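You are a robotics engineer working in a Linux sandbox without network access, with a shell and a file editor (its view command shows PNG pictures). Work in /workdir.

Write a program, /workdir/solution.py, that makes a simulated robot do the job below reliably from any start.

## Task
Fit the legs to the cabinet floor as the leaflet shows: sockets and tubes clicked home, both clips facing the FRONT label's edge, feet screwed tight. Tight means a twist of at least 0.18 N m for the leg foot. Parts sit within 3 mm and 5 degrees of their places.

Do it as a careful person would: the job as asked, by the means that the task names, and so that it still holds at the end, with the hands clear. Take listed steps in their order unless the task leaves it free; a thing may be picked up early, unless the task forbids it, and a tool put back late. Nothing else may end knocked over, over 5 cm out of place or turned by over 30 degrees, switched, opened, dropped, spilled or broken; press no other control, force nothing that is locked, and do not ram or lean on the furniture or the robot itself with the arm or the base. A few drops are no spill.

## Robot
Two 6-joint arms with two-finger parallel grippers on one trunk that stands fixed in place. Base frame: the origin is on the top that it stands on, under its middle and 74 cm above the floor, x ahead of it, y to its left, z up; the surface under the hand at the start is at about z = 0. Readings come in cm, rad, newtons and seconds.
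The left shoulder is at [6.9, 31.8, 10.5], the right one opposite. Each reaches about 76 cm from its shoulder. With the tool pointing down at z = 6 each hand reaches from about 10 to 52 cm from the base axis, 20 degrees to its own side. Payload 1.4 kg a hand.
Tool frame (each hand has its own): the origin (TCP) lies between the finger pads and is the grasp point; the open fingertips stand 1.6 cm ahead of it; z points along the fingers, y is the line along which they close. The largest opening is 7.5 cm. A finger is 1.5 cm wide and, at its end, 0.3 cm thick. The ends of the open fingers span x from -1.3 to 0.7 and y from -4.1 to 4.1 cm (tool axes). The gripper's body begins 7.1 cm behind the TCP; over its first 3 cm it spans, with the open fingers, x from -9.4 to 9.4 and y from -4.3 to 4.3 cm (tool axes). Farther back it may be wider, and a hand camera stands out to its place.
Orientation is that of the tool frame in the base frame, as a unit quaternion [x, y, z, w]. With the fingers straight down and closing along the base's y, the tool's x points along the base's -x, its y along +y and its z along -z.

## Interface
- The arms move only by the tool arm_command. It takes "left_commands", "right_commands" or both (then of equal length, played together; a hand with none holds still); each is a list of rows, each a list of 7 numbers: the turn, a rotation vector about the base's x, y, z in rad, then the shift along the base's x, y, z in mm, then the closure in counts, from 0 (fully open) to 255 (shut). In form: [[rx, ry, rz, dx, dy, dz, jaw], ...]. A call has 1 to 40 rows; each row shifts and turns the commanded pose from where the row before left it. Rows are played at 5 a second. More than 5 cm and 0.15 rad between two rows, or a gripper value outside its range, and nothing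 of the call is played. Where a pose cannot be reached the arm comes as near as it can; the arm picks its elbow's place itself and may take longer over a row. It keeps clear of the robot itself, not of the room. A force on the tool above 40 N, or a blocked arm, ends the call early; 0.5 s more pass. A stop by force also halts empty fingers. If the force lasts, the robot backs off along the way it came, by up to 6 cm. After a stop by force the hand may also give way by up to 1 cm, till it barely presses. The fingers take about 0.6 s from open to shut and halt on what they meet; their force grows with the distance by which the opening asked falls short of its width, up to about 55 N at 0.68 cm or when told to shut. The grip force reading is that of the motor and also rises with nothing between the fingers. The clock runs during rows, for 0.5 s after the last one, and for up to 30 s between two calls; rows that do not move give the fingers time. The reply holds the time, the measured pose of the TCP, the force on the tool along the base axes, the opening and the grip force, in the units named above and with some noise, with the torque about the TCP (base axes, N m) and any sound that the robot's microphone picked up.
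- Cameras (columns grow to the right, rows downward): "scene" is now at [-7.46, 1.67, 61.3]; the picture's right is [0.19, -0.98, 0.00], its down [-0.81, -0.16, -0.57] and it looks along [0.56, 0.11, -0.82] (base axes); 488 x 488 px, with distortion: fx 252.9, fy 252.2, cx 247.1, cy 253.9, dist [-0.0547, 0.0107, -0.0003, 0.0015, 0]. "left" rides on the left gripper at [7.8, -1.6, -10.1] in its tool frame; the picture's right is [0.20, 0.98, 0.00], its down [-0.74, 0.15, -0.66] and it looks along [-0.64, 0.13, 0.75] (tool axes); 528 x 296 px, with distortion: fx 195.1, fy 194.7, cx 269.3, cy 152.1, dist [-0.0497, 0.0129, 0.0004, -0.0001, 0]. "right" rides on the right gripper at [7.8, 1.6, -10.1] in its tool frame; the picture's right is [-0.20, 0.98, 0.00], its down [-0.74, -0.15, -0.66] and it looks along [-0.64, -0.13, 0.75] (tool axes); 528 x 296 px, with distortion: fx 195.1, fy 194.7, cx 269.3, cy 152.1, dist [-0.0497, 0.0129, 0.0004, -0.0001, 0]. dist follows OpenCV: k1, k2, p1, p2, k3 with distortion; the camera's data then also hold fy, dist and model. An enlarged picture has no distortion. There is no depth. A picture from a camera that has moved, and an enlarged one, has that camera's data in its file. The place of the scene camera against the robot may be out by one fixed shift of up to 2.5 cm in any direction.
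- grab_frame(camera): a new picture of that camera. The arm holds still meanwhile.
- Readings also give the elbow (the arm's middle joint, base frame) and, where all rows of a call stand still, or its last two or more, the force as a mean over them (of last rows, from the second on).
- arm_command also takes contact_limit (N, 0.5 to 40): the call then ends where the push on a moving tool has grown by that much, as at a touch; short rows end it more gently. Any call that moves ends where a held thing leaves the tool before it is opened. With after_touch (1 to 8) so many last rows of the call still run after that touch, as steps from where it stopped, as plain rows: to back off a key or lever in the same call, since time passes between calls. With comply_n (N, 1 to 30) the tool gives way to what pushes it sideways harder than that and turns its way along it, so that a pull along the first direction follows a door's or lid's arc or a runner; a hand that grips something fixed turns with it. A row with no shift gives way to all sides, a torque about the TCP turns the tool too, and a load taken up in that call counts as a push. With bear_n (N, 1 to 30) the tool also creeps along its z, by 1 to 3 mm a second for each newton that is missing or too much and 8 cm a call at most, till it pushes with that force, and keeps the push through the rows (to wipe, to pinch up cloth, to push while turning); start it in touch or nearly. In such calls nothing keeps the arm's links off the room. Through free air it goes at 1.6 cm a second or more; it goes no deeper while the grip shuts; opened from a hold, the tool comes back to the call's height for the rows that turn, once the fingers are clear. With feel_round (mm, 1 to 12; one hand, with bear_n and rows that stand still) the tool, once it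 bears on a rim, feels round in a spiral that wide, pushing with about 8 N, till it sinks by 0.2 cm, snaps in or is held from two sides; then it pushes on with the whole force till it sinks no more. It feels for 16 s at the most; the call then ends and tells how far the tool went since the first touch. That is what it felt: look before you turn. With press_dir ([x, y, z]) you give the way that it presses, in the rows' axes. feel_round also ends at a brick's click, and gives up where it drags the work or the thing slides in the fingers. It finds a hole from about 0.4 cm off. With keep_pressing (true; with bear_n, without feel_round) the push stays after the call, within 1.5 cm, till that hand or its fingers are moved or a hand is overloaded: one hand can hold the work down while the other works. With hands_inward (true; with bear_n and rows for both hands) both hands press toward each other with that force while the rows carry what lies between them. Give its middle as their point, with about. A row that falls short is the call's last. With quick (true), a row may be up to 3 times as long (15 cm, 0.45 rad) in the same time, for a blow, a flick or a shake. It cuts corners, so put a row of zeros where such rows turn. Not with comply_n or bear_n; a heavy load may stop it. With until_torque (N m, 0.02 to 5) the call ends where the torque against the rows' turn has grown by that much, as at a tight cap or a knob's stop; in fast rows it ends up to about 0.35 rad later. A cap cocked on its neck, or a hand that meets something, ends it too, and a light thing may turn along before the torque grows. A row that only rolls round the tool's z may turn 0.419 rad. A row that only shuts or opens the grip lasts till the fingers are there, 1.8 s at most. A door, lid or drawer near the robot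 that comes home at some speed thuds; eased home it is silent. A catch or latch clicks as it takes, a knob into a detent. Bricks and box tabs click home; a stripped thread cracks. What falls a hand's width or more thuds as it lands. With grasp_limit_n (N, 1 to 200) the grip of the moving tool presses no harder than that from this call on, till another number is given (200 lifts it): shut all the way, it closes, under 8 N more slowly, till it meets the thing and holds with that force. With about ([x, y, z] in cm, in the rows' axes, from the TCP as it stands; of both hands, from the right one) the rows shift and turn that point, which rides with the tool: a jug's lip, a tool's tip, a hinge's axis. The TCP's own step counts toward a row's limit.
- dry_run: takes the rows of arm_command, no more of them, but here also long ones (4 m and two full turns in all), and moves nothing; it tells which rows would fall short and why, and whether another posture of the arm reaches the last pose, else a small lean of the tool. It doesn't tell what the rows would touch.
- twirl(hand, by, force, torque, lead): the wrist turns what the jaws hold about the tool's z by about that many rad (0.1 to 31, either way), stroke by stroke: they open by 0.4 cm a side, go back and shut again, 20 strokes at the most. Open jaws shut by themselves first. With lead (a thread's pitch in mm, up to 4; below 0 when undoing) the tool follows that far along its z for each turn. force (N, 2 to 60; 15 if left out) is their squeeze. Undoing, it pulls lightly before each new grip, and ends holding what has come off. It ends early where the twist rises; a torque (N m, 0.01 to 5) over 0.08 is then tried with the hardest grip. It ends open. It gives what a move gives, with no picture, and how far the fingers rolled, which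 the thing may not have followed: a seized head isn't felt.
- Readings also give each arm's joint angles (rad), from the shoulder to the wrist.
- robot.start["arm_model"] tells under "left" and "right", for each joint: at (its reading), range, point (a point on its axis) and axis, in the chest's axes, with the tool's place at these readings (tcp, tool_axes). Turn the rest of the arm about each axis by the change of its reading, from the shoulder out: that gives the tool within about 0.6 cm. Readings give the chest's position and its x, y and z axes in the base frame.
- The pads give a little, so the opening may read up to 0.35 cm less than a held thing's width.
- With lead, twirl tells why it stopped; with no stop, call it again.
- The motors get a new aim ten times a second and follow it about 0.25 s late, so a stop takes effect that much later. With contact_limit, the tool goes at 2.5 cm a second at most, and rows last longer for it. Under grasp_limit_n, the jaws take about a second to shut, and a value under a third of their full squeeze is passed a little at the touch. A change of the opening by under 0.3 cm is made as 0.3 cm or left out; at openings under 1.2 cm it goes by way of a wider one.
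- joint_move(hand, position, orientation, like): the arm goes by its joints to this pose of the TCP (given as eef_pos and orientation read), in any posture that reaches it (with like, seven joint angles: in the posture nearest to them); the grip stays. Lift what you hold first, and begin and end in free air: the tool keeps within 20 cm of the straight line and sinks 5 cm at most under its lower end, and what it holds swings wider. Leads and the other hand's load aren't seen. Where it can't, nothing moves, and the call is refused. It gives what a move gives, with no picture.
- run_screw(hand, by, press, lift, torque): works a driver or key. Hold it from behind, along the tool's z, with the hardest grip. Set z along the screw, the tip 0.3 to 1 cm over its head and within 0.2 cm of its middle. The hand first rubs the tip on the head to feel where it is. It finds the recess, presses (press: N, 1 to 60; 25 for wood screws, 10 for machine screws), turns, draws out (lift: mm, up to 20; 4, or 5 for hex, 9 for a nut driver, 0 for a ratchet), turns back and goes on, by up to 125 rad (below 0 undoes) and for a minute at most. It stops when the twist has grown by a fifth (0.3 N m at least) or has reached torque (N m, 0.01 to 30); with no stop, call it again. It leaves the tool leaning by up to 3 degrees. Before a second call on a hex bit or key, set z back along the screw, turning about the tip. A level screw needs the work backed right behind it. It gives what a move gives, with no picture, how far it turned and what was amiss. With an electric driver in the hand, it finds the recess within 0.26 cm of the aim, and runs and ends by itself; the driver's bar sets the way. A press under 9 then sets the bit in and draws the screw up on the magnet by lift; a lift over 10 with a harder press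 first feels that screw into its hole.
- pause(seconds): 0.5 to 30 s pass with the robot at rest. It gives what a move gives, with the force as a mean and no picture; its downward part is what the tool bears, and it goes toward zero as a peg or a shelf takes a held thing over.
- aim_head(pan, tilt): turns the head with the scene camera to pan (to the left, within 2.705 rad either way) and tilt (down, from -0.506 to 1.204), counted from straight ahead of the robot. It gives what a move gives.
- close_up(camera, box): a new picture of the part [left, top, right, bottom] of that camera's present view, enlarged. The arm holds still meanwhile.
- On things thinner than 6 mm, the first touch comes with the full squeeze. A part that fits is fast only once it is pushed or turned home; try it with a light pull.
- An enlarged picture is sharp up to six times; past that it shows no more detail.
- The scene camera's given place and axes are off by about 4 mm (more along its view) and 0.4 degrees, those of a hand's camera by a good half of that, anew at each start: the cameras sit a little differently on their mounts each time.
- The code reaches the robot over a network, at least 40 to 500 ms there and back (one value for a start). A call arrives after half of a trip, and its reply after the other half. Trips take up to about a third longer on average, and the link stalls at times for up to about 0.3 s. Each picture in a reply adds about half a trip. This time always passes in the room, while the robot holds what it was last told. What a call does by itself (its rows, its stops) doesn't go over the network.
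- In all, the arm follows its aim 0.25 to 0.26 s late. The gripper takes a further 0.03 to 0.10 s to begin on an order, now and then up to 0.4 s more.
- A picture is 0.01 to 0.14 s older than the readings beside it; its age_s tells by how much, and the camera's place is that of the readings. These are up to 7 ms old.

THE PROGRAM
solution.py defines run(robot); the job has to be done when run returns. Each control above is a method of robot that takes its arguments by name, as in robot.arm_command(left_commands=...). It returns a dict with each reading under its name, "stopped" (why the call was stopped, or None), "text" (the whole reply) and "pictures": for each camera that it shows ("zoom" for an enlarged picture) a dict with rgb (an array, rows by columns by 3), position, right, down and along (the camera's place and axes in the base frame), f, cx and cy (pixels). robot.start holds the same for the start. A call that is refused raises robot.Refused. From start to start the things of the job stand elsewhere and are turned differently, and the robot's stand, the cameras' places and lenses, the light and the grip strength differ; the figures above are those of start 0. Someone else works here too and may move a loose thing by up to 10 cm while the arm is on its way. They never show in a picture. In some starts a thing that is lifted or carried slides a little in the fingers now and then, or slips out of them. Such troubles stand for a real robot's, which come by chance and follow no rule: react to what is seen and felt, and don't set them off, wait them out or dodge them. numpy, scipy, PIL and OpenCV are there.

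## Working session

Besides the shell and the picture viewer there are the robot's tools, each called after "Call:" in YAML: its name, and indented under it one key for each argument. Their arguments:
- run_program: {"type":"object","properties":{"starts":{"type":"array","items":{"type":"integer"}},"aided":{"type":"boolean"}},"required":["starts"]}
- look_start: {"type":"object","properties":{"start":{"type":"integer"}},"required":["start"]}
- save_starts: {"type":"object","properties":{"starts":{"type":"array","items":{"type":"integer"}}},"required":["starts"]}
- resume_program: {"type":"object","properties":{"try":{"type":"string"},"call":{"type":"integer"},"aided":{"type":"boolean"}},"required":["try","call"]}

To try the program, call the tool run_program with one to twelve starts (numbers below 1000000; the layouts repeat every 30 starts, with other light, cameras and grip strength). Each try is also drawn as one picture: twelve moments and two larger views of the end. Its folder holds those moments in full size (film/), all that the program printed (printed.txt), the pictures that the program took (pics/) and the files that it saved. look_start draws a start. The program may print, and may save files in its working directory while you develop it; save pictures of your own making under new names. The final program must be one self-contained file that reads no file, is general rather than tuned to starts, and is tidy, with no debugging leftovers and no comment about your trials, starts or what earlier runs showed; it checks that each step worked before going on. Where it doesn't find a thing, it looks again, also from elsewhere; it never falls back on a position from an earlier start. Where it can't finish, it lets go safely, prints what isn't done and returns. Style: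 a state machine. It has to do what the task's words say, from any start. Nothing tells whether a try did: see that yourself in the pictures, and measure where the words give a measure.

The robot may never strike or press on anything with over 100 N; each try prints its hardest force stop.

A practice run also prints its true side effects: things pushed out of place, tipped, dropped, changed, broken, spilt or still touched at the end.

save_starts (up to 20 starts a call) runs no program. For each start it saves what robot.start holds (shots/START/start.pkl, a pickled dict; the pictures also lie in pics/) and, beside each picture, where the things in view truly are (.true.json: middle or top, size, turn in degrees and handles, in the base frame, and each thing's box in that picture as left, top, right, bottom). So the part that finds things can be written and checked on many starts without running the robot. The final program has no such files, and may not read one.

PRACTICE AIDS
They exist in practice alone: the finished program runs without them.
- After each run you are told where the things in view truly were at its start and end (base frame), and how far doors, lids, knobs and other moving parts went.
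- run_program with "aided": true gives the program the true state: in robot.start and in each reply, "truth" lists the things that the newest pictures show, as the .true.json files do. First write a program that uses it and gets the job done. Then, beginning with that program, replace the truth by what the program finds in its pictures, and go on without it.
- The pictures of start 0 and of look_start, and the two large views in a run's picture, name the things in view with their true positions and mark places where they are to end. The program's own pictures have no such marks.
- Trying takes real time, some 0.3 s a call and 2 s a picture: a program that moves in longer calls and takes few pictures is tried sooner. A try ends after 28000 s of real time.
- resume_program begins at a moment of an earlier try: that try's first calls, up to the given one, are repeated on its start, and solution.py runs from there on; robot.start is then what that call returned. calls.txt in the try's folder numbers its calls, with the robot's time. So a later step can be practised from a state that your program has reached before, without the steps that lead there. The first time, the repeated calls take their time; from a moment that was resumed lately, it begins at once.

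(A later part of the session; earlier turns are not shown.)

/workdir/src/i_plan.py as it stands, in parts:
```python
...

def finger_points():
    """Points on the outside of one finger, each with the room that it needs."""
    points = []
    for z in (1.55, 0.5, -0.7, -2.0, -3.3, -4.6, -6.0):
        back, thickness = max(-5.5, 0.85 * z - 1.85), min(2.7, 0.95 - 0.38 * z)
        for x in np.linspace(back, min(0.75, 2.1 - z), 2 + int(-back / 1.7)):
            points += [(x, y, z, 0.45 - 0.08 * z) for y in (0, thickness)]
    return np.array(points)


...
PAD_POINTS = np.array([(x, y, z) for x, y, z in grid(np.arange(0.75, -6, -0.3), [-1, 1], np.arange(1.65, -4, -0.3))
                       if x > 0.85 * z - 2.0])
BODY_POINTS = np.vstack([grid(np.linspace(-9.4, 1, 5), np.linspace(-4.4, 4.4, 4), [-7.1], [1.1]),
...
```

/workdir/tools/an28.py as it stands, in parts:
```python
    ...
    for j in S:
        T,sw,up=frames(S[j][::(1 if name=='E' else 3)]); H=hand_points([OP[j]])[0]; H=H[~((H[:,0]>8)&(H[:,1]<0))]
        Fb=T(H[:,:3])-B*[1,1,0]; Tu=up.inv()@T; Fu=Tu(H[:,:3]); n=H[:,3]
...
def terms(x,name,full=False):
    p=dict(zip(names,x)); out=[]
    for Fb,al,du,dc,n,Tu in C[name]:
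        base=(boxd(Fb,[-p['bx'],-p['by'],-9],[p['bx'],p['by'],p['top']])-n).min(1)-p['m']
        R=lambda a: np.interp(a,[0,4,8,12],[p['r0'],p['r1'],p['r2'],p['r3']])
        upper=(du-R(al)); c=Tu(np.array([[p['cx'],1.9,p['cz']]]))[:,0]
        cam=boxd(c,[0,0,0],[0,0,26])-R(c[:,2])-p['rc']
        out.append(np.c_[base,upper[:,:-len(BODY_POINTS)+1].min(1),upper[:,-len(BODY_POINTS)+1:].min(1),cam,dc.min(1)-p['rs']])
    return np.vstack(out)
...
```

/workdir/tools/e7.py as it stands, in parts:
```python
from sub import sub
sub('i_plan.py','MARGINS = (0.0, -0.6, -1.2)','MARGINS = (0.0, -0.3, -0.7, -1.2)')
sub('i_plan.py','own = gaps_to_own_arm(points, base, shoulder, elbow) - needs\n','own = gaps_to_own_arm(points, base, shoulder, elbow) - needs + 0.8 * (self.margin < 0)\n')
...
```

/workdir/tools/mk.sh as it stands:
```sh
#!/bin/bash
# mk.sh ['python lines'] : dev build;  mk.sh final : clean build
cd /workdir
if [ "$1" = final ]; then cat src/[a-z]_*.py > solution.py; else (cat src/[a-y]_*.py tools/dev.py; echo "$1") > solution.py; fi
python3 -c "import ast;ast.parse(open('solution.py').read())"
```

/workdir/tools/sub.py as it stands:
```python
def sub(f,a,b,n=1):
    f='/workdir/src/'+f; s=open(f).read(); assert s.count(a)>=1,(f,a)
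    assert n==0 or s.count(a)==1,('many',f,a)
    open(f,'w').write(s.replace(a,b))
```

Call:
resume_program:
  try: "041_start76"
  call: 407

```text
start 76: the program ran to its end; ended at 754 s after 11 calls; force stops 0; side effects: none; picture: runs/046_start76/film.png
truly, at the start (base frame, cm): cabinet floor middle [27.0, -19.0, 1.1], turned -90.0 degrees; toe kick clip middle [35.5, 9.9, 0.9], turned -68.0 degrees; toe kick clip middle [49.1, 12.2, 0.9], turned 179.0 degrees; leg socket middle [13.7, 11.6, 1.9], turned -77.0 degrees; leg tube middle [15.8, -45.5, 4.4], turned -110.0 degrees; leg foot middle [51.7, -49.2, 2.3], turned -85.0 degrees; leg socket middle [18.5, 22.4, 1.9], turned -90.0 degrees; leg tube middle [22.9, -46.1, 4.4], turned -94.0 degrees; leg foot middle [17.5, -66.3, 2.3], turned 80.0 degrees; leg socket middle [24.0, 8.2, 1.9], turned -70.0 degrees; leg tube middle [32.9, -46.8, 2.1], turned 140.0 degrees; leg foot middle [50.5, -58.5, 2.3], turned 15.0 degrees; leg socket middle [29.7, 18.8, 1.9], turned -108.0 degrees; leg tube middle [41.7, -49.2, 4.4], turned -104.0 degrees; foot holder middle [29.5, -58.5, 1.1], turned -90.0 degrees; leg leaflet middle [54.0, -18.3, 13.3], turned -91.0 degrees
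truly, at the end (base frame, cm): cabinet floor middle [27.0, -19.0, 1.1], turned -90.0 degrees; toe kick clip middle [35.5, 9.9, 0.9], turned -68.0 degrees; toe kick clip middle [49.1, 12.2, 0.9], turned 179.0 degrees; leg socket middle [35.0, -33.5, 3.0], turned -167.0 degrees; leg tube middle [35.0, -4.5, 6.8], turned -51.0 degrees; leg foot middle [51.7, -49.2, 2.3], turned -85.0 degrees; leg socket middle [19.5, -33.5, 3.0], turned 179.0 degrees; leg tube middle [19.5, -4.5, 6.8], turned 12.0 degrees; leg socket middle [19.5, -4.5, 3.0], turned -77.0 degrees; leg tube middle [22.9, -18.0, 4.1], turned -115.0 degrees; leg socket middle [35.0, -4.5, 3.0], turned -123.0 degrees; leg tube middle [35.0, -33.5, 6.8], turned -90.0 degrees; leg foot middle [40.8, -71.5, 2.3], turned 51.0 degrees; leg leaflet middle [54.0, -18.3, 13.3], turned -91.0 degrees
(np.float64(0.2904072142017061), array([ 0.09, -0.12,  2.17,  1.07,  1.29,  0.65]))
(np.float64(0.299913515027328), array([ 0.08, -0.44,  2.8 , -0.7 ,  1.25,  0.8 ]))
```

View /workdir/runs/046_start76/a.png

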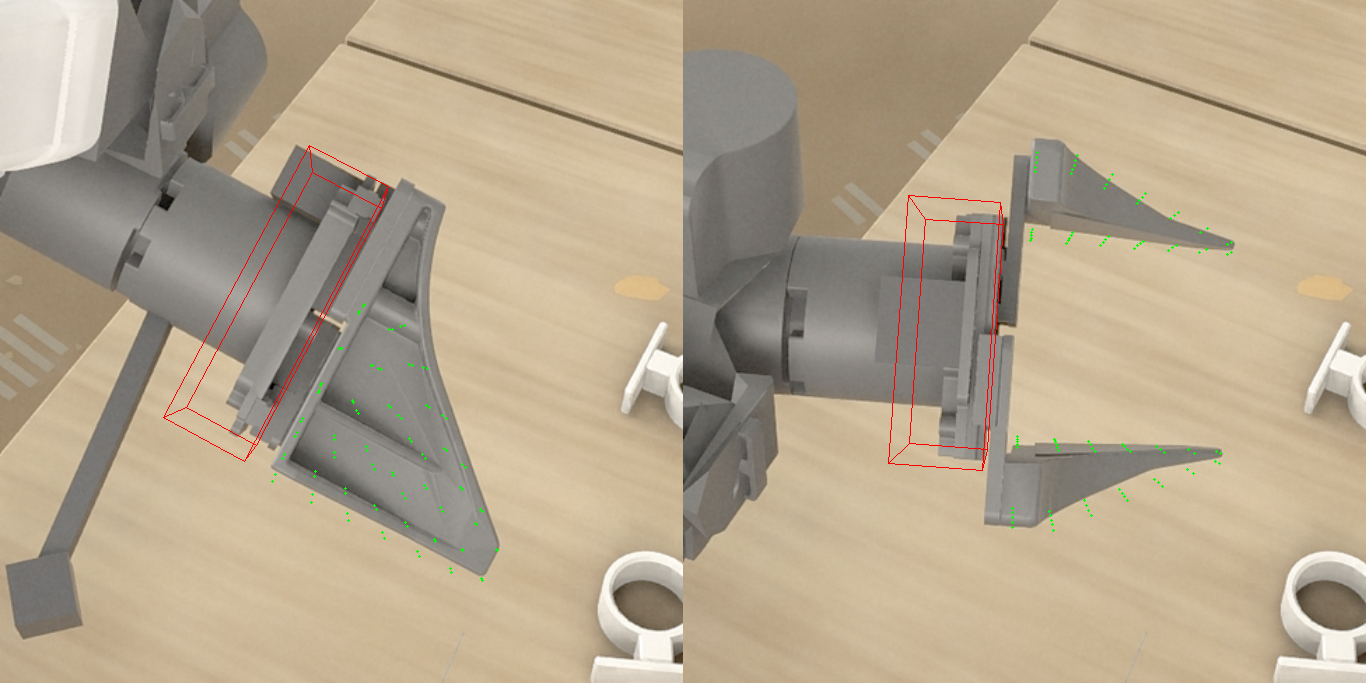

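```bash
cd /workdir/tools && cat > e8.py <<'E'
from sub import sub
sub('i_plan.py','''def finger_points():
    """Points on the outside of one finger, each with the room that it needs."""
    points = []
    for z in (1.55, 0.5, -0.7, -2.0, -3.3, -4.6, -6.0):
        back, thickness = max(-5.5, 0.85 * z - 1.85), min(2.7, 0.95 - 0.38 * z)
''','''def finger_back(z):
    """How far a finger reaches along the tool's -x."""
    return np.interp(z, [-5.05, -4.05, -2.8, 1.55], [-9.5, -6.5, -4.7, -0.5])


def finger_points():
    """Points on the outside of one finger, each with the room that it needs."""
    points = []
    for z in (1.55, 0.5, -0.7, -2.0, -3.2, -4.3, -5.6):
        back, thickness = finger_back(z), min(2.7, 0.9 - 0.32 * z)
''')
sub('i_plan.py','if x > 0.85 * z - 2.0])','if x > finger_back(z) - 0.1])')
E
python3 e8.py; sed -i 's/H=H\[~((H\[:,0\]>8)&(H\[:,1\]<0))\]/H=np.vstack([H,CAMERA_POINTS[:1]])/; s/-len(BODY_POINTS)+1/-len(BODY_POINTS)-1/g' an28.py; python3 an28.py
```

```text
372.93025436077187 227.00626791246188 {'bx': 2.36, 'by': 9.4, 'top': 4.76, 'm': 0.81, 'r0': 3.63, 'r1': 1.17, 'r2': 2.3, 'r3': 2.04, 'rs': 4.6, 'cx': 8.05, 'cz': -16.03, 'rc': 5.44}
events [-1.4 -1.2 -0.5 -0.2  0.   0.2  0.4  0.6  1.   1.2] [165 132  59  86  43]
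ok [-1.5 -0.3  0.2  1.1  2.2  3.3  4.6  5.3  6.6  8.6]
0 [-1.4 -0.4  0.   0.5  1.2] -1.0
1 [-0.5 -0.1  0.1  0.5  1. ] -0.2
2 [-1.1 -0.8 -0.2  0.2  0.6] -1.1
3 [-0.3 -0.2  0.   0.3  0.7] -1.5
4 [-1.4 -0.7  0.   0.5  0.9] -1.1
[-2.13 -0.26  2.33  1.28 -0.09  0.39] [1.2 2.5 4.1 3.5 3.2] [  2.9 -40.7   7.1]
[ 0.09  0.1   2.37  1.3  -0.45  0.54] [1.2 1.4 4.6 5.6 2.2] [ 14.1 -20.    6.3]
[-0.55  0.15  2.25  1.36  0.29 -0.39] [1.  2.8 3.2 1.7 3. ] [ 11.5 -40.8   6.3]
[ 0.92  0.19  2.19  1.42  0.13 -0.17] [1.  3.5 1.4 1.1 3.1] [ 14.6 -23.7   6.7]
[-2.4   0.02  2.28  1.36 -0.18  0.31] [1.  2.1 3.9 3.4 2. ] [  1.9 -39.6   6.7]
[-0.59 -0.08  2.33  1.5   0.41 -0.52] [2.9 1.  4.1 2.5 1.2] [  7.3 -41.2  10.3]
[-1.51 -0.84  2.41  1.31 -0.21 -0.66] [2.9 1.  1.9 1.2 0.9] [  7.5 -39.7   9.9]
[ 0.72  0.3   2.16  1.45  0.05 -0.05] [0.9 4.4 1.4 1.5 3.8] [ 14.3 -24.1   6.3]
[ 0.55 -0.25  2.37  1.31 -0.18  0.52] [0.9 2.1 3.2 4.9 3. ] [ 11.1 -21.    7.1]
[ 0.86 -0.75  2.33  1.48  0.16 -2.03] [ 9.2  2.   4.2 16.9  0.9] [ 19.1 -24.9  12.8]
```

```bash
cd /workdir/tools && cp /tmp/p0.txt /tmp/p0_old.txt; cp /tmp/p1.txt /tmp/p1_old.txt; (python3 tplan.py 0 1 2 3 4 5 6 7 8 9 > /tmp/p0.txt 2>&1 & python3 tplan.py 10 11 12 13 14 15 16 17 18 19 > /tmp/p1.txt 2>&1; wait); cat /tmp/p0.txt /tmp/p1.txt | grep -o '@' | wc -l;  cat /tmp/p0_old.txt /tmp/p1_old.txt | grep -o '@' | wc -l; grep -B4 '!!\|Error' /tmp/p0.txt /tmp/p1.txt; head -4 /tmp/p0.txt /tmp/p0_old.txt; grep -h rows /tmp/p0.txt /tmp/p1.txt | awk '{printf "%s %s %s; ", $1,$(NF-2),$NF}'; echo; cat /tmp/p0.txt /tmp/p1.txt | grep -o 's[LR][0-9]*:[0-9.]*' | awk -F: '$2<3' | tr '\n' ' '; echo;  cat /tmp/p0_old.txt /tmp/p1_old.txt | grep -o 's[LR][0-9]*:[0-9.]*' | awk -F: '$2<3' | tr '\n' ' '
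```

```text
29
28
==> /tmp/p0.txt <==
socket 1080 45 0.22
tube 1536 64 0.37
clip 498 498 1.17
foot 2256 94 0.36

==> /tmp/p0_old.txt <==
socket 1080 45 0.25
tube 1536 64 0.41
clip 501 501 1.19
foot 2280 95 0.42
0 20s 450; 1 22s 463; 2 18s 477; 3 28s 545; 4 36s 526; 5 26s 508; 6 18s 463; 7 18s 422; 8 20s 445; 9 22s 434; 10 58s 572; 11 20s 456; 12 22s 455; 13 20s 439; 14 19s 426; 15 21s 513; 16 17s 488; 17 29s 477; 18 22s 485; 19 17s 424; 
sL12:2.5 sR18:2.5 sR18:2.5 sR18:2.5 sR18:2.5 sR18:2.5 sR18:2.5 sR18:2.5 sL18:2.0 sL12:2.3 sR18:2.5 sL12:2.5 sL12:2.5 sL12:2.3 sR18:2.5 sR18:2.5 sR18:2.5 sR18:2.5 
sL12:2.5 sR18:2.5 sR18:2.5 sR18:2.5 sR18:2.5 sR18:2.5 sR18:2.5 sR18:2.5 sL18:2.0 sL12:2.3 sR18:2.5 sL12:2.5 sL12:2.5 sL12:2.3 sR18:2.5 sR18:2.5 sR18:2.5 sR18:2.5 
```

```bash
cd /workdir && tools/mk.sh "DROP={'tube':[2,5]}"
```

```text
(no output)
```

Call:
run_program:
  starts: [69,99,43,70,48,37,76,44,45,42,49,32]
  aided: true

```text
start 69: the program ran to its end; ended at 1285 s after 734 calls; force stops 0; side effects: none; picture: runs/047_start69/film.png
truly, at the start (base frame, cm): cabinet floor middle [32.0, -14.0, 1.1], turned -90.0 degrees; toe kick clip middle [45.4, 14.1, 0.9], turned -55.0 degrees; toe kick clip middle [55.6, 19.0, 0.9], turned -125.0 degrees; leg socket middle [22.3, 13.8, 1.9], turned -121.0 degrees; leg tube middle [26.2, -41.9, 4.4], turned -90.0 degrees; leg socket middle [24.2, 29.7, 1.9], turned -121.0 degrees; leg tube middle [32.3, -41.4, 4.4], turned -94.0 degrees; leg foot middle [26.6, -57.7, 3.3], turned -98.0 degrees; leg socket middle [34.7, 14.8, 1.9], turned -12.0 degrees; leg tube middle [39.0, -40.8, 4.4], turned -90.0 degrees; leg foot middle [45.8, -62.1, 2.3], turned 55.0 degrees; leg socket middle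 [33.9, 28.3, 1.9], turned 70.0 degrees; leg tube middle [49.4, -40.4, 4.4], turned -81.0 degrees; leg foot middle [45.2, -51.7, 2.3], turned 66.0 degrees; foot holder middle [31.6, -53.9, 1.1], turned -98.0 degrees; leg leaflet middle [58.8, -12.8, 13.3], turned -92.0 degrees
truly, at the end (base frame, cm): cabinet floor middle [32.0, -14.0, 1.1], turned -90.0 degrees; toe kick clip middle [23.7, 0.5, 7.7], turned -90.0 degrees; toe kick clip middle [23.7, -28.5, 7.7], turned -90.0 degrees; leg socket middle [39.9, -28.5, 3.0], turned 137.0 degrees; leg tube middle [39.9, -28.5, 6.8], turned -61.0 degrees; leg foot middle [40.0, 0.5, 10.9], turned 149.0 degrees; leg socket middle [24.5, 0.5, 3.0], turned 132.0 degrees; leg tube middle [24.4, -28.5, 6.8], turned -127.0 degrees; leg foot middle [39.9, -28.5, 10.9], turned -38.0 degrees; leg socket middle [24.4, -28.5, 3.0], turned 136.0 degrees; leg tube middle [24.5, 0.5, 6.8], turned -16.0 degrees; leg foot middle [24.5, 0.5, 10.9], turned 160.0 degrees; leg socket middle [40.0, 0.5, 3.0], turned 24.0 degrees; leg tube middle [40.0, 0.5, 6.8], turned -67.0 degrees; leg foot middle [24.4, -28.5, 10.9], turned 96.0 degrees; foot holder middle [31.6, -53.9, 1.1], turned -98.0 degrees
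t=1280 setbacks 3 fast 14

start 99: the program ran to its end; ended at 1588 s after 954 calls; force stops 0; side effects: none; picture: runs/047_start99/film.png
truly, at the start (base frame, cm): cabinet floor middle [32.0, -14.0, 1.1], turned -90.0 degrees; toe kick clip middle [45.4, 14.1, 0.9], turned -55.0 degrees; toe kick clip middle [55.6, 19.0, 0.9], turned -125.0 degrees; leg socket middle [22.3, 13.8, 1.9], turned -121.0 degrees; leg tube middle [26.2, -41.9, 4.4], turned -90.0 degrees; leg socket middle [24.2, 29.7, 1.9], turned -121.0 degrees; leg tube middle [32.3, -41.4, 4.4], turned -94.0 degrees; leg foot middle [26.6, -57.7, 3.3], turned -98.0 degrees; leg socket middle [34.7, 14.8, 1.9], turned -12.0 degrees; leg tube middle [39.0, -40.8, 4.4], turned -90.0 degrees; leg foot middle [45.8, -62.1, 2.3], turned 55.0 degrees; leg socket middle [33.9, 28.3, 1.9], turned 70.0 degrees; leg tube middle [49.4, -40.4, 4.4], turned -81.0 degrees; leg foot middle [45.2, -51.7, 2.3], turned 66.0 degrees; foot holder middle [31.6, -53.9, 1.1], turned -98.0 degrees; leg leaflet middle [58.8, -12.8, 13.3], turned -92.0 degrees
truly, at the end (base frame, cm): cabinet floor middle [31.9, -14.0, 1.1], turned -90.0 degrees; toe kick clip middle [23.7, 0.6, 7.7], turned -90.0 degrees; toe kick clip middle [23.7, -28.5, 7.7], turned -91.0 degrees; leg socket middle [39.9, -28.5, 3.0], turned 179.0 degrees; leg tube middle [39.9, -28.5, 6.8], turned -62.0 degrees; leg foot middle [39.9, 0.5, 10.9], turned 119.0 degrees; leg socket middle [24.4, 0.5, 3.0], turned 132.0 degrees; leg tube middle [24.4, 0.5, 6.8], turned -5.0 degrees; leg foot middle [39.9, -28.5, 10.9], turned -37.0 degrees; leg socket middle [24.4, -28.5, 3.0], turned 136.0 degrees; leg tube middle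 [24.4, -28.5, 6.8], turned -87.0 degrees; leg foot middle [24.4, 0.5, 10.9], turned 160.0 degrees; leg socket middle [39.9, 0.5, 3.0], turned 23.0 degrees; leg tube middle [39.9, 0.5, 6.8], turned 7.0 degrees; leg foot middle [24.4, -28.5, 10.9], turned 95.0 degrees; foot holder middle [31.6, -53.9, 1.1], turned -98.0 degrees
t=1584 setbacks 6 fast 14

start 43: the program ran to its end; ended at 1140 s after 716 calls; force stops 0; side effects: none; picture: runs/047_start43/film.png
truly, at the start (base frame, cm): cabinet floor middle [32.0, 21.0, 1.1], turned -90.0 degrees; toe kick clip middle [42.7, 48.8, 0.9], turned -70.0 degrees; toe kick clip middle [43.4, 58.6, 0.9], turned -162.0 degrees; leg socket middle [18.0, 49.3, 1.9], turned -121.0 degrees; leg tube middle [14.9, -4.3, 4.4], turned -122.0 degrees; leg foot middle [17.0, -26.4, 2.3], turned -104.0 degrees; leg socket middle [12.4, 58.9, 1.9], turned -87.0 degrees; leg tube middle [26.8, -5.7, 4.4], turned -82.0 degrees; leg foot middle [56.8, -21.2, 2.3], turned -152.0 degrees; leg socket middle [29.5, 49.4, 1.9], turned -99.0 degrees; leg tube middle [33.2, -4.7, 4.4], turned -90.0 degrees; leg foot middle [30.5, -27.5, 2.3], turned -19.0 degrees; leg socket middle [28.4, 59.3, 1.9], turned -97.0 degrees; leg tube middle [52.4, -4.1, 2.1], turned -174.0 degrees; leg foot middle [25.4, -13.7, 2.3], turned -48.0 degrees; foot holder middle [34.5, -18.5, 1.1], turned -90.0 degrees
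truly, at the end (base frame, cm): cabinet floor middle [32.0, 21.0, 1.1], turned -90.0 degrees; toe kick clip middle [23.7, 35.5, 7.7], turned -90.0 degrees; toe kick clip middle [23.8, 6.5, 7.7], turned -90.0 degrees; leg socket middle [40.0, 6.5, 3.0], turned 149.0 degrees; leg tube middle [39.9, 35.5, 6.8], turned -31.0 degrees; leg foot middle [40.0, 6.5, 10.9], turned -149.0 degrees; leg socket middle [24.5, 6.5, 3.0], turned 108.0 degrees; leg tube middle [24.4, 35.5, 6.8], turned 6.0 degrees; leg foot middle [24.5, 6.5, 10.9], turned -93.0 degrees; leg socket middle [39.9, 35.5, 3.0], turned -83.0 degrees; leg tube middle [40.0, 6.5, 6.8], turned 168.0 degrees; leg foot middle [39.9, 35.5, 10.9], turned 56.0 degrees; leg socket middle [24.4, 35.5, 3.0], turned -97.0 degrees; leg tube middle [24.5, 6.5, 6.8], turned -179.0 degrees; leg foot middle [24.4, 35.5, 10.9], turned 12.0 degrees; polishing cloth middle [12.6, -70.1, 0.0], its own corners [[-4.0, -55.4, 0.1], [-2.1, -85.6, 0.1], [28.2, -84.3, 0.1], [26.3, -54.1, 0.1]], 100% lying open
t=1136 setbacks 2 fast 14

start 70: the program ran to its end; ended at 2627 s after 1256 calls; force stops 0; side effects: none; picture: runs/047_start70/film.png
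truly, at the start (base frame, cm): cabinet floor middle [32.0, -9.0, 1.1], turned -90.0 degrees; toe kick clip middle [54.1, 17.5, 0.9], turned -164.0 degrees; toe kick clip middle [45.5, 20.9, 0.9], turned -107.0 degrees; leg socket middle [20.8, 19.1, 1.9], turned -77.0 degrees; leg tube middle [25.0, -36.2, 4.4], turned -89.0 degrees; leg foot middle [13.5, -20.0, 2.0], turned 30.0 degrees; leg socket middle [24.7, 32.1, 1.9], turned -67.0 degrees; leg tube middle [31.4, -36.7, 4.4], turned -103.0 degrees; leg foot middle [13.9, -42.4, 2.3], turned -116.0 degrees; leg socket middle [32.4, 20.4, 1.9], turned 173.0 degrees; leg tube middle [38.6, -34.2, 2.1], turned 164.0 degrees; leg foot middle [15.6, -54.4, 2.3], turned 24.0 degrees; leg socket middle [37.0, 29.1, 1.9], turned -99.0 degrees; leg tube middle [51.3, -36.9, 2.1], turned -77.0 degrees; leg foot middle [54.4, -49.1, 2.3], turned 11.0 degrees; foot holder middle [34.5, -48.5, 1.1], turned -90.0 degrees
truly, at the end (base frame, cm): cabinet floor middle [32.0, -9.0, 1.1], turned -90.0 degrees; leg socket middle [24.5, -23.5, 3.0], turned 179.0 degrees; leg tube middle [40.0, -23.5, 6.8], turned -58.0 degrees; leg foot middle [13.5, -20.0, 2.0], turned 30.0 degrees; leg socket middle [24.5, 5.5, 3.0], turned -111.0 degrees; leg tube middle [32.6, -40.1, 3.4], turned -71.0 degrees; leg socket middle [40.0, -23.5, 3.0], turned 130.0 degrees; leg tube middle [40.0, 5.5, 6.8], turned 88.0 degrees; leg foot middle [15.6, -54.4, 2.3], turned 24.0 degrees; leg socket middle [40.0, 5.5, 3.0], turned -127.0 degrees; leg tube middle [24.5, 5.5, 6.8], turned -29.0 degrees; leg foot middle [54.4, -49.1, 2.3], turned 11.0 degrees; foot holder middle [34.5, -48.5, 1.1], turned -90.0 degrees
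t=2627 setbacks 20 fast 7

start 48: the program ran to its end; ended at 1862 s after 1097 calls; force stops 0; side effects: none; picture: runs/047_start48/film.png
truly, at the start (base frame, cm): cabinet floor middle [32.0, -19.0, 1.1], turned -90.0 degrees; toe kick clip middle [49.8, 8.7, 0.9], turned -28.0 degrees; toe kick clip middle [45.2, 23.9, 0.9], turned -130.0 degrees; leg socket middle [21.8, 11.0, 1.9], turned -79.0 degrees; leg foot middle [57.1, -65.7, 2.3], turned -29.0 degrees; leg socket middle [22.1, 19.1, 1.9], turned -93.0 degrees; leg tube middle [33.1, -44.8, 2.1], turned 23.0 degrees; leg foot middle [22.4, -59.0, 2.3], turned -64.0 degrees; leg socket middle [34.8, 7.5, 1.9], turned -94.0 degrees; leg tube middle [39.0, -45.8, 4.4], turned -90.0 degrees; leg foot middle [28.1, -72.5, 2.3], turned -78.0 degrees; leg socket middle [35.2, 22.8, 1.9], turned -87.0 degrees; leg tube middle [48.4, -46.3, 4.4], turned -84.0 degrees; leg foot middle [55.1, -54.3, 2.3], turned 0.0 degrees; foot holder middle [30.9, -57.8, 1.1], turned -95.0 degrees
truly, at the end (base frame, cm): cabinet floor middle [32.0, -19.0, 1.1], turned -90.0 degrees; toe kick clip middle [23.7, -33.5, 7.7], turned -91.0 degrees; toe kick clip middle [23.8, -4.5, 7.7], turned -90.0 degrees; leg socket middle [40.0, -33.5, 3.0], turned -155.0 degrees; leg tube middle [40.0, -33.5, 6.8], turned -43.0 degrees; leg foot middle [40.0, -33.5, 10.9], turned 2.0 degrees; leg socket middle [40.0, -4.5, 3.0], turned 147.0 degrees; leg tube middle [40.0, -4.5, 6.8], turned 152.0 degrees; leg foot middle [24.5, -4.5, 10.9], turned 27.0 degrees; leg socket middle [24.5, -33.5, 3.0], turned 161.0 degrees; leg tube middle [24.5, -33.5, 6.8], turned 72.0 degrees; leg foot middle [24.5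, -33.5, 10.9], turned -32.0 degrees; leg socket middle [24.5, -4.5, 3.0], turned -89.0 degrees; leg tube middle [24.5, -4.5, 6.8], turned -52.0 degrees; leg foot middle [40.0, -4.5, 10.9], turned 62.0 degrees; foot holder middle [30.9, -57.8, 1.1], turned -95.0 degrees
t=1858 setbacks 7 fast 14

start 37: the program ran to its end; ended at 1195 s after 669 calls; force stops 0; side effects: none; picture: runs/047_start37/film.png
truly, at the start (base frame, cm): cabinet floor middle [27.0, -19.0, 1.1], turned -90.0 degrees; toe kick clip middle [46.6, 9.1, 0.9], turned -44.0 degrees; toe kick clip middle [38.9, 25.0, 0.9], turned -131.0 degrees; leg socket middle [18.2, 11.1, 1.9], turned -82.0 degrees; leg tube middle [20.2, -46.5, 4.4], turned -89.0 degrees; leg socket middle [13.1, 19.3, 1.9], turned 78.0 degrees; leg tube middle [27.6, -47.9, 4.4], turned -90.0 degrees; leg foot middle [11.9, -50.7, 2.3], turned -79.0 degrees; leg socket middle [31.3, 9.0, 1.9], turned -96.0 degrees; leg tube middle [35.3, -45.2, 4.4], turned -91.0 degrees; leg foot middle [1.1, -57.1, 2.3], turned -17.0 degrees; leg socket middle [26.6, 25.4, 1.9], turned 149.0 degrees; leg tube middle [41.0, -45.8, 4.4], turned -90.0 degrees; leg foot middle [42.5, -54.0, 2.3], turned -118.0 degrees; foot holder middle [29.5, -58.5, 1.1], turned -90.0 degrees; leg leaflet middle [54.6, -23.3, 13.3], turned -89.0 degrees
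truly, at the end (base frame, cm): cabinet floor middle [26.9, -19.0, 1.1], turned -90.0 degrees; toe kick clip middle [18.7, -4.4, 7.7], turned -91.0 degrees; toe kick clip middle [18.7, -33.5, 7.7], turned -90.0 degrees; leg socket middle [19.4, -33.5, 3.0], turned 69.0 degrees; leg tube middle [34.9, -4.5, 6.8], turned 0.0 degrees; leg foot middle [34.9, -4.5, 10.9], turned 125.0 degrees; leg socket middle [19.4, -4.5, 3.0], turned 63.0 degrees; leg tube middle [19.4, -33.5, 6.8], turned 60.0 degrees; leg foot middle [34.9, -33.5, 10.9], turned -5.0 degrees; leg socket middle [34.9, -33.5, 3.0], turned -157.0 degrees; leg tube middle [19.4, -4.5, 6.8], turned 0.0 degrees; leg foot middle [19.4, -33.5, 10.9], turned 57.0 degrees; leg socket middle [34.9, -4.5, 3.0], turned 119.0 degrees; leg tube middle [34.9, -33.5, 6.8], turned -75.0 degrees; leg foot middle [19.4, -4.5, 10.9], turned -29.0 degrees; foot holder middle [29.5, -58.5, 1.1], turned -90.0 degrees
t=1190 setbacks 2 fast 14

start 76: the program ran to its end; ended at 1309 s after 749 calls; force stops 0; side effects: none; picture: runs/047_start76/film.png
truly, at the start (base frame, cm): cabinet floor middle [27.0, -19.0, 1.1], turned -90.0 degrees; toe kick clip middle [35.5, 9.9, 0.9], turned -68.0 degrees; toe kick clip middle [49.1, 12.2, 0.9], turned 179.0 degrees; leg socket middle [13.7, 11.6, 1.9], turned -77.0 degrees; leg tube middle [15.8, -45.5, 4.4], turned -110.0 degrees; leg foot middle [51.7, -49.2, 2.3], turned -85.0 degrees; leg socket middle [18.5, 22.4, 1.9], turned -90.0 degrees; leg tube middle [22.9, -46.1, 4.4], turned -94.0 degrees; leg foot middle [17.5, -66.3, 2.3], turned 80.0 degrees; leg socket middle [24.0, 8.2, 1.9], turned -70.0 degrees; leg tube middle [32.9,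 -46.8, 2.1], turned 140.0 degrees; leg foot middle [50.5, -58.5, 2.3], turned 15.0 degrees; leg socket middle [29.7, 18.8, 1.9], turned -108.0 degrees; leg tube middle [41.7, -49.2, 4.4], turned -104.0 degrees; foot holder middle [29.5, -58.5, 1.1], turned -90.0 degrees; leg leaflet middle [54.0, -18.3, 13.3], turned -91.0 degrees
truly, at the end (base frame, cm): cabinet floor middle [26.9, -19.0, 1.1], turned -90.0 degrees; toe kick clip middle [18.7, -33.5, 7.7], turned -90.0 degrees; toe kick clip middle [18.6, -4.5, 7.7], turned -91.0 degrees; leg socket middle [19.5, -33.5, 3.0], turned 163.0 degrees; leg tube middle [34.9, -4.5, 6.8], turned -35.0 degrees; leg foot middle [35.0, -33.5, 10.9], turned -72.0 degrees; leg socket middle [34.9, -4.5, 3.0], turned -135.0 degrees; leg tube middle [19.4, -4.5, 6.8], turned 66.0 degrees; leg foot middle [19.4, -4.5, 10.9], turned -144.0 degrees; leg socket middle [35.0, -33.5, 3.0], turned -146.0 degrees; leg tube middle [19.5, -33.5, 6.8], turned -135.0 degrees; leg foot middle [19.5, -33.5, 10.9], turned -11.0 degrees; leg socket middle [19.4, -4.5, 3.0], turned -153.0 degrees; leg tube middle [35.0, -33.5, 6.8], turned -90.0 degrees; leg foot middle [34.9, -4.5, 10.9], turned 140.0 degrees; foot holder middle [29.5, -58.5, 1.1], turned -90.0 degrees
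t=1304 setbacks 3 fast 14

start 44: the program ran to its end; ended at 2349 s after 1249 calls; force stops 0; side effects: none; picture: runs/047_start44/film.png
truly, at the start (base frame, cm): cabinet floor middle [32.0, -9.0, 1.1], turned -90.0 degrees; toe kick clip middle [47.4, 19.8, 0.9], turned -49.0 degrees; toe kick clip middle [46.2, 32.0, 0.9], turned -171.0 degrees; leg socket middle [16.5, 20.1, 1.9], turned -82.0 degrees; leg tube middle [20.6, -35.8, 4.4], turned -64.0 degrees; leg foot middle [16.5, -53.1, 2.3], turned 73.0 degrees; leg socket middle [25.0, 30.7, 1.9], turned -172.0 degrees; leg tube middle [31.4, -37.7, 2.1], turned -16.0 degrees; leg foot middle [54.5, -48.1, 2.3], turned -31.0 degrees; leg socket middle [33.1, 19.4, 1.9], turned -83.0 degrees; leg tube middle [39.7, -36.1, 4.4], turned -83.0 degrees; leg foot middle [44.7, -43.8, 2.3], turned 154.0 degrees; leg socket middle [35.5, 31.6, 1.9], turned 120.0 degrees; leg tube middle [46.6, -34.9, 4.4], turned -101.0 degrees; leg foot middle [48.1, -62.0, 2.3], turned -176.0 degrees; foot holder middle [34.5, -48.5, 1.1], turned -90.0 degrees
truly, at the end (base frame, cm): cabinet floor middle [32.0, -9.0, 1.1], turned -90.0 degrees; toe kick clip middle [23.7, -23.5, 7.7], turned -89.0 degrees; toe kick clip middle [23.6, 5.5, 7.7], turned -90.0 degrees; leg socket middle [24.5, -23.5, 3.0], turned -97.0 degrees; leg tube middle [24.4, 5.5, 6.8], turned 27.0 degrees; leg foot middle [40.0, -23.5, 10.9], turned 147.0 degrees; leg socket middle [24.4, 5.5, 3.0], turned 99.0 degrees; leg tube middle [39.9, 5.5, 6.8], turned 145.0 degrees; leg foot middle [39.9, 5.5, 10.9], turned 29.0 degrees; leg socket middle [40.0, -23.5, 3.0], turned -158.0 degrees; leg tube middle [24.5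, -23.5, 6.8], turned -158.0 degrees; leg foot middle [24.4, 5.5, 10.9], turned -130.0 degrees; leg socket middle [39.9, 5.5, 3.0], turned 74.0 degrees; leg tube middle [40.0, -23.5, 6.8], turned -88.0 degrees; leg foot middle [55.4, -63.1, 2.0], turned -168.0 degrees; foot holder middle [34.5, -48.5, 1.1], turned -90.0 degrees
t=2349 setbacks 12 fast 13

start 45: the program ran to its end; ended at 1237 s after 675 calls; force stops 0; side effects: none; picture: runs/047_start45/film.png
truly, at the start (base frame, cm): cabinet floor middle [32.0, -19.0, 1.1], turned -90.0 degrees; toe kick clip middle [41.9, 10.6, 0.9], turned -68.0 degrees; toe kick clip middle [47.1, 24.6, 0.9], turned -163.0 degrees; leg socket middle [21.7, 11.1, 1.9], turned -113.0 degrees; leg tube middle [24.0, -46.9, 2.1], turned -33.0 degrees; leg foot middle [52.6, -57.4, 2.3], turned 96.0 degrees; leg socket middle [24.3, 21.8, 1.9], turned -89.0 degrees; leg tube middle [33.0, -45.6, 4.4], turned -95.0 degrees; leg foot middle [27.4, -71.5, 2.3], turned -151.0 degrees; leg socket middle [31.9, 10.9, 1.9], turned -105.0 degrees; leg tube middle [39.4, -45.6, 4.4], turned -89.0 degrees; leg foot middle [10.1, -44.4, 2.3], turned 19.0 degrees; leg socket middle [34.3, 20.2, 1.9], turned -76.0 degrees; leg tube middle [47.8, -49.8, 4.4], turned -101.0 degrees; foot holder middle [34.5, -58.5, 1.1], turned -90.0 degrees; leg leaflet middle [60.2, -23.8, 13.3], turned -90.0 degrees
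truly, at the end (base frame, cm): cabinet floor middle [31.9, -19.0, 1.1], turned -90.0 degrees; toe kick clip middle [23.7, -33.5, 7.7], turned -85.0 degrees; toe kick clip middle [23.6, -4.5, 7.7], turned -90.0 degrees; leg socket middle [39.9, -33.5, 3.0], turned 167.0 degrees; leg tube middle [24.4, -33.5, 6.8], turned 172.0 degrees; leg foot middle [39.9, -4.5, 10.9], turned 169.0 degrees; leg socket middle [39.9, -4.5, 3.0], turned 15.0 degrees; leg tube middle [39.9, -33.5, 6.8], turned 18.0 degrees; leg foot middle [24.4, -4.5, 10.9], turned -34.0 degrees; leg socket middle [24.4, -33.5, 3.0], turned 149.0 degrees; leg tube middle [24.4, -4.5, 6.8], turned -1.0 degrees; leg foot middle [39.9, -33.5, 10.9], turned 3.0 degrees; leg socket middle [24.4, -4.5, 3.0], turned -122.0 degrees; leg tube middle [39.9, -4.5, 6.8], turned -89.0 degrees; leg foot middle [24.4, -33.5, 10.9], turned 19.0 degrees; foot holder middle [34.5, -58.5, 1.1], turned -90.0 degrees
t=1232 setbacks 2 fast 14

start 42: the program ran to its end; ended at 1503 s after 991 calls; force stops 0; side effects: none; picture: runs/047_start42/film.png
truly, at the start (base frame, cm): cabinet floor middle [32.0, 21.0, 1.1], turned -90.0 degrees; toe kick clip middle [56.3, 48.0, 0.9], turned 109.0 degrees; toe kick clip middle [45.9, 62.2, 0.9], turned -130.0 degrees; leg socket middle [25.9, 48.2, 1.9], turned -93.0 degrees; leg tube middle [25.6, -5.8, 2.1], turned 28.0 degrees; leg foot middle [36.8, -32.3, 2.3], turned 102.0 degrees; leg socket middle [16.3, 51.6, 1.9], turned -66.0 degrees; leg tube middle [33.1, -6.7, 4.4], turned -87.0 degrees; leg foot middle [54.1, -16.6, 2.3], turned -56.0 degrees; leg socket middle [33.6, 48.8, 1.9], turned -91.0 degrees; leg tube middle [39.1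, -6.1, 4.4], turned -89.0 degrees; leg foot middle [9.9, -1.4, 2.3], turned -124.0 degrees; leg socket middle [22.6, 60.2, 1.9], turned -97.0 degrees; leg tube middle [51.1, -6.3, 4.4], turned -107.0 degrees; leg foot middle [13.4, -17.2, 2.3], turned 13.0 degrees; foot holder middle [34.5, -18.5, 1.1], turned -90.0 degrees
truly, at the end (base frame, cm): cabinet floor middle [31.9, 21.0, 1.1], turned -90.0 degrees; toe kick clip middle [23.7, 6.5, 7.7], turned -90.0 degrees; toe kick clip middle [23.7, 35.5, 7.7], turned -90.0 degrees; leg socket middle [24.4, 35.5, 3.0], turned -167.0 degrees; leg tube middle [24.4, 35.5, 6.8], turned 71.0 degrees; leg foot middle [24.4, 6.5, 10.9], turned 162.0 degrees; leg socket middle [24.4, 6.5, 3.0], turned -126.0 degrees; leg tube middle [39.9, 35.5, 6.8], turned 3.0 degrees; leg foot middle [39.9, 6.5, 10.9], turned -25.0 degrees; leg socket middle [39.9, 35.5, 3.0], turned -150.0 degrees; leg tube middle [24.4, 6.5, 6.8], turned -147.0 degrees; leg foot middle [24.4, 35.5, 10.9], turned 72.0 degrees; leg socket middle [39.9, 6.5, 3.0], turned 174.0 degrees; leg tube middle [39.9, 6.5, 6.8], turned -76.0 degrees; leg foot middle [39.9, 35.5, 10.9], turned 104.0 degrees; polishing cloth middle [12.6, -70.1, 0.0], its own corners [[-4.0, -55.4, 0.1], [-2.1, -85.6, 0.1], [28.2, -84.3, 0.1], [26.3, -54.1, 0.1]], 100% lying open
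t=1499 setbacks 7 fast 14

start 49: the program ran to its end; ended at 1191 s after 705 calls; force stops 0; side effects: none; picture: runs/047_start49/film.png
truly, at the start (base frame, cm): cabinet floor middle [32.0, -19.0, 1.1], turned -90.0 degrees; toe kick clip middle [45.0, 8.8, 0.9], turned -53.0 degrees; toe kick clip middle [57.7, 9.3, 0.9], turned -18.0 degrees; leg socket middle [23.6, 11.2, 1.9], turned -99.0 degrees; leg tube middle [18.4, -47.9, 2.1], turned 87.0 degrees; leg foot middle [48.3, -59.0, 2.3], turned 160.0 degrees; leg socket middle [13.7, 14.1, 1.9], turned -96.0 degrees; leg tube middle [27.1, -46.8, 4.4], turned -86.0 degrees; leg foot middle [14.1, -62.0, 2.3], turned -172.0 degrees; leg socket middle [35.2, 9.9, 1.9], turned -101.0 degrees; leg tube middle [38.0, -45.7, 4.4], turned -108.0 degrees; leg foot middle [53.1, -46.6, 2.3], turned 2.0 degrees; leg socket middle [28.3, 24.1, 1.9], turned 71.0 degrees; leg tube middle [45.5, -44.8, 4.4], turned -89.0 degrees; foot holder middle [34.5, -58.5, 1.1], turned -90.0 degrees
truly, at the end (base frame, cm): cabinet floor middle [32.0, -19.0, 1.1], turned -90.0 degrees; toe kick clip middle [23.7, -4.5, 7.7], turned -90.0 degrees; toe kick clip middle [23.7, -33.5, 7.7], turned -90.0 degrees; leg socket middle [40.0, -33.5, 3.0], turned -173.0 degrees; leg tube middle [40.0, -4.5, 6.8], turned 129.0 degrees; leg foot middle [24.5, -33.5, 10.9], turned -170.0 degrees; leg socket middle [40.0, -4.5, 3.0], turned -143.0 degrees; leg tube middle [40.0, -33.5, 6.8], turned -56.0 degrees; leg foot middle [24.5, -4.5, 10.9], turned -37.0 degrees; leg socket middle [24.5, -33.5, 3.0], turned -116.0 degrees; leg tube middle [24.5, -33.5, 6.8], turned 34.0 degrees; leg foot middle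 [40.0, -33.5, 10.9], turned 19.0 degrees; leg socket middle [24.5, -4.5, 3.0], turned 71.0 degrees; leg tube middle [24.5, -4.5, 6.8], turned -13.0 degrees; leg foot middle [40.0, -4.5, 10.9], turned -116.0 degrees; foot holder middle [34.5, -58.5, 1.1], turned -90.0 degrees
t=1186 setbacks 2 fast 14

start 32: the program ran to its end; ended at 1251 s after 710 calls; force stops 0; side effects: none; picture: runs/047_start32/film.png
truly, at the start (base frame, cm): cabinet floor middle [32.0, -19.0, 1.1], turned -90.0 degrees; toe kick clip middle [46.9, 7.9, 0.9], turned -84.0 degrees; toe kick clip middle [33.7, 11.4, 0.9], turned -148.0 degrees; leg socket middle [13.3, 9.1, 1.9], turned -4.0 degrees; leg tube middle [23.8, -46.2, 4.4], turned -84.0 degrees; leg foot middle [23.1, -70.6, 2.3], turned 13.0 degrees; leg socket middle [15.0, 19.6, 1.9], turned -115.0 degrees; leg tube middle [31.8, -45.9, 4.4], turned -95.0 degrees; leg foot middle [52.1, -70.6, 2.3], turned -129.0 degrees; leg socket middle [24.4, 9.1, 1.9], turned -17.0 degrees; leg tube middle [40.0, -44.0, 2.1], turned 26.0 degrees; leg foot middle [61.4, -51.7, 2.3], turned 11.0 degrees; leg socket middle [29.1, 22.0, 1.9], turned -76.0 degrees; leg tube middle [49.8, -45.6, 4.4], turned -83.0 degrees; leg foot middle [20.7, -59.0, 2.3], turned 74.0 degrees; foot holder middle [34.5, -58.5, 1.1], turned -90.0 degrees
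truly, at the end (base frame, cm): cabinet floor middle [31.9, -19.0, 1.1], turned -90.0 degrees; toe kick clip middle [23.7, -33.5, 7.7], turned -90.0 degrees; toe kick clip middle [23.6, -4.5, 7.7], turned -90.0 degrees; leg socket middle [24.5, -33.5, 3.0], turned -33.0 degrees; leg tube middle [24.4, -4.5, 6.8], turned 21.0 degrees; leg foot middle [24.4, -4.5, 10.9], turned 131.0 degrees; leg socket middle [39.9, -4.5, 3.0], turned -12.0 degrees; leg tube middle [24.5, -33.5, 6.8], turned -51.0 degrees; leg foot middle [40.0, -33.5, 10.9], turned -98.0 degrees; leg socket middle [40.0, -33.5, 3.0], turned -90.0 degrees; leg tube middle [39.9, -4.5, 6.8], turned 163.0 degrees; leg foot middle [39.9, -4.5, 10.9], turned 71.0 degrees; leg socket middle [24.4, -4.5, 3.0], turned -123.0 degrees; leg tube middle [40.0, -33.5, 6.8], turned -25.0 degrees; leg foot middle [24.5, -33.5, 10.9], turned 117.0 degrees; foot holder middle [34.5, -58.5, 1.1], turned -90.0 degrees
t=1245 setbacks 2 fast 14
```

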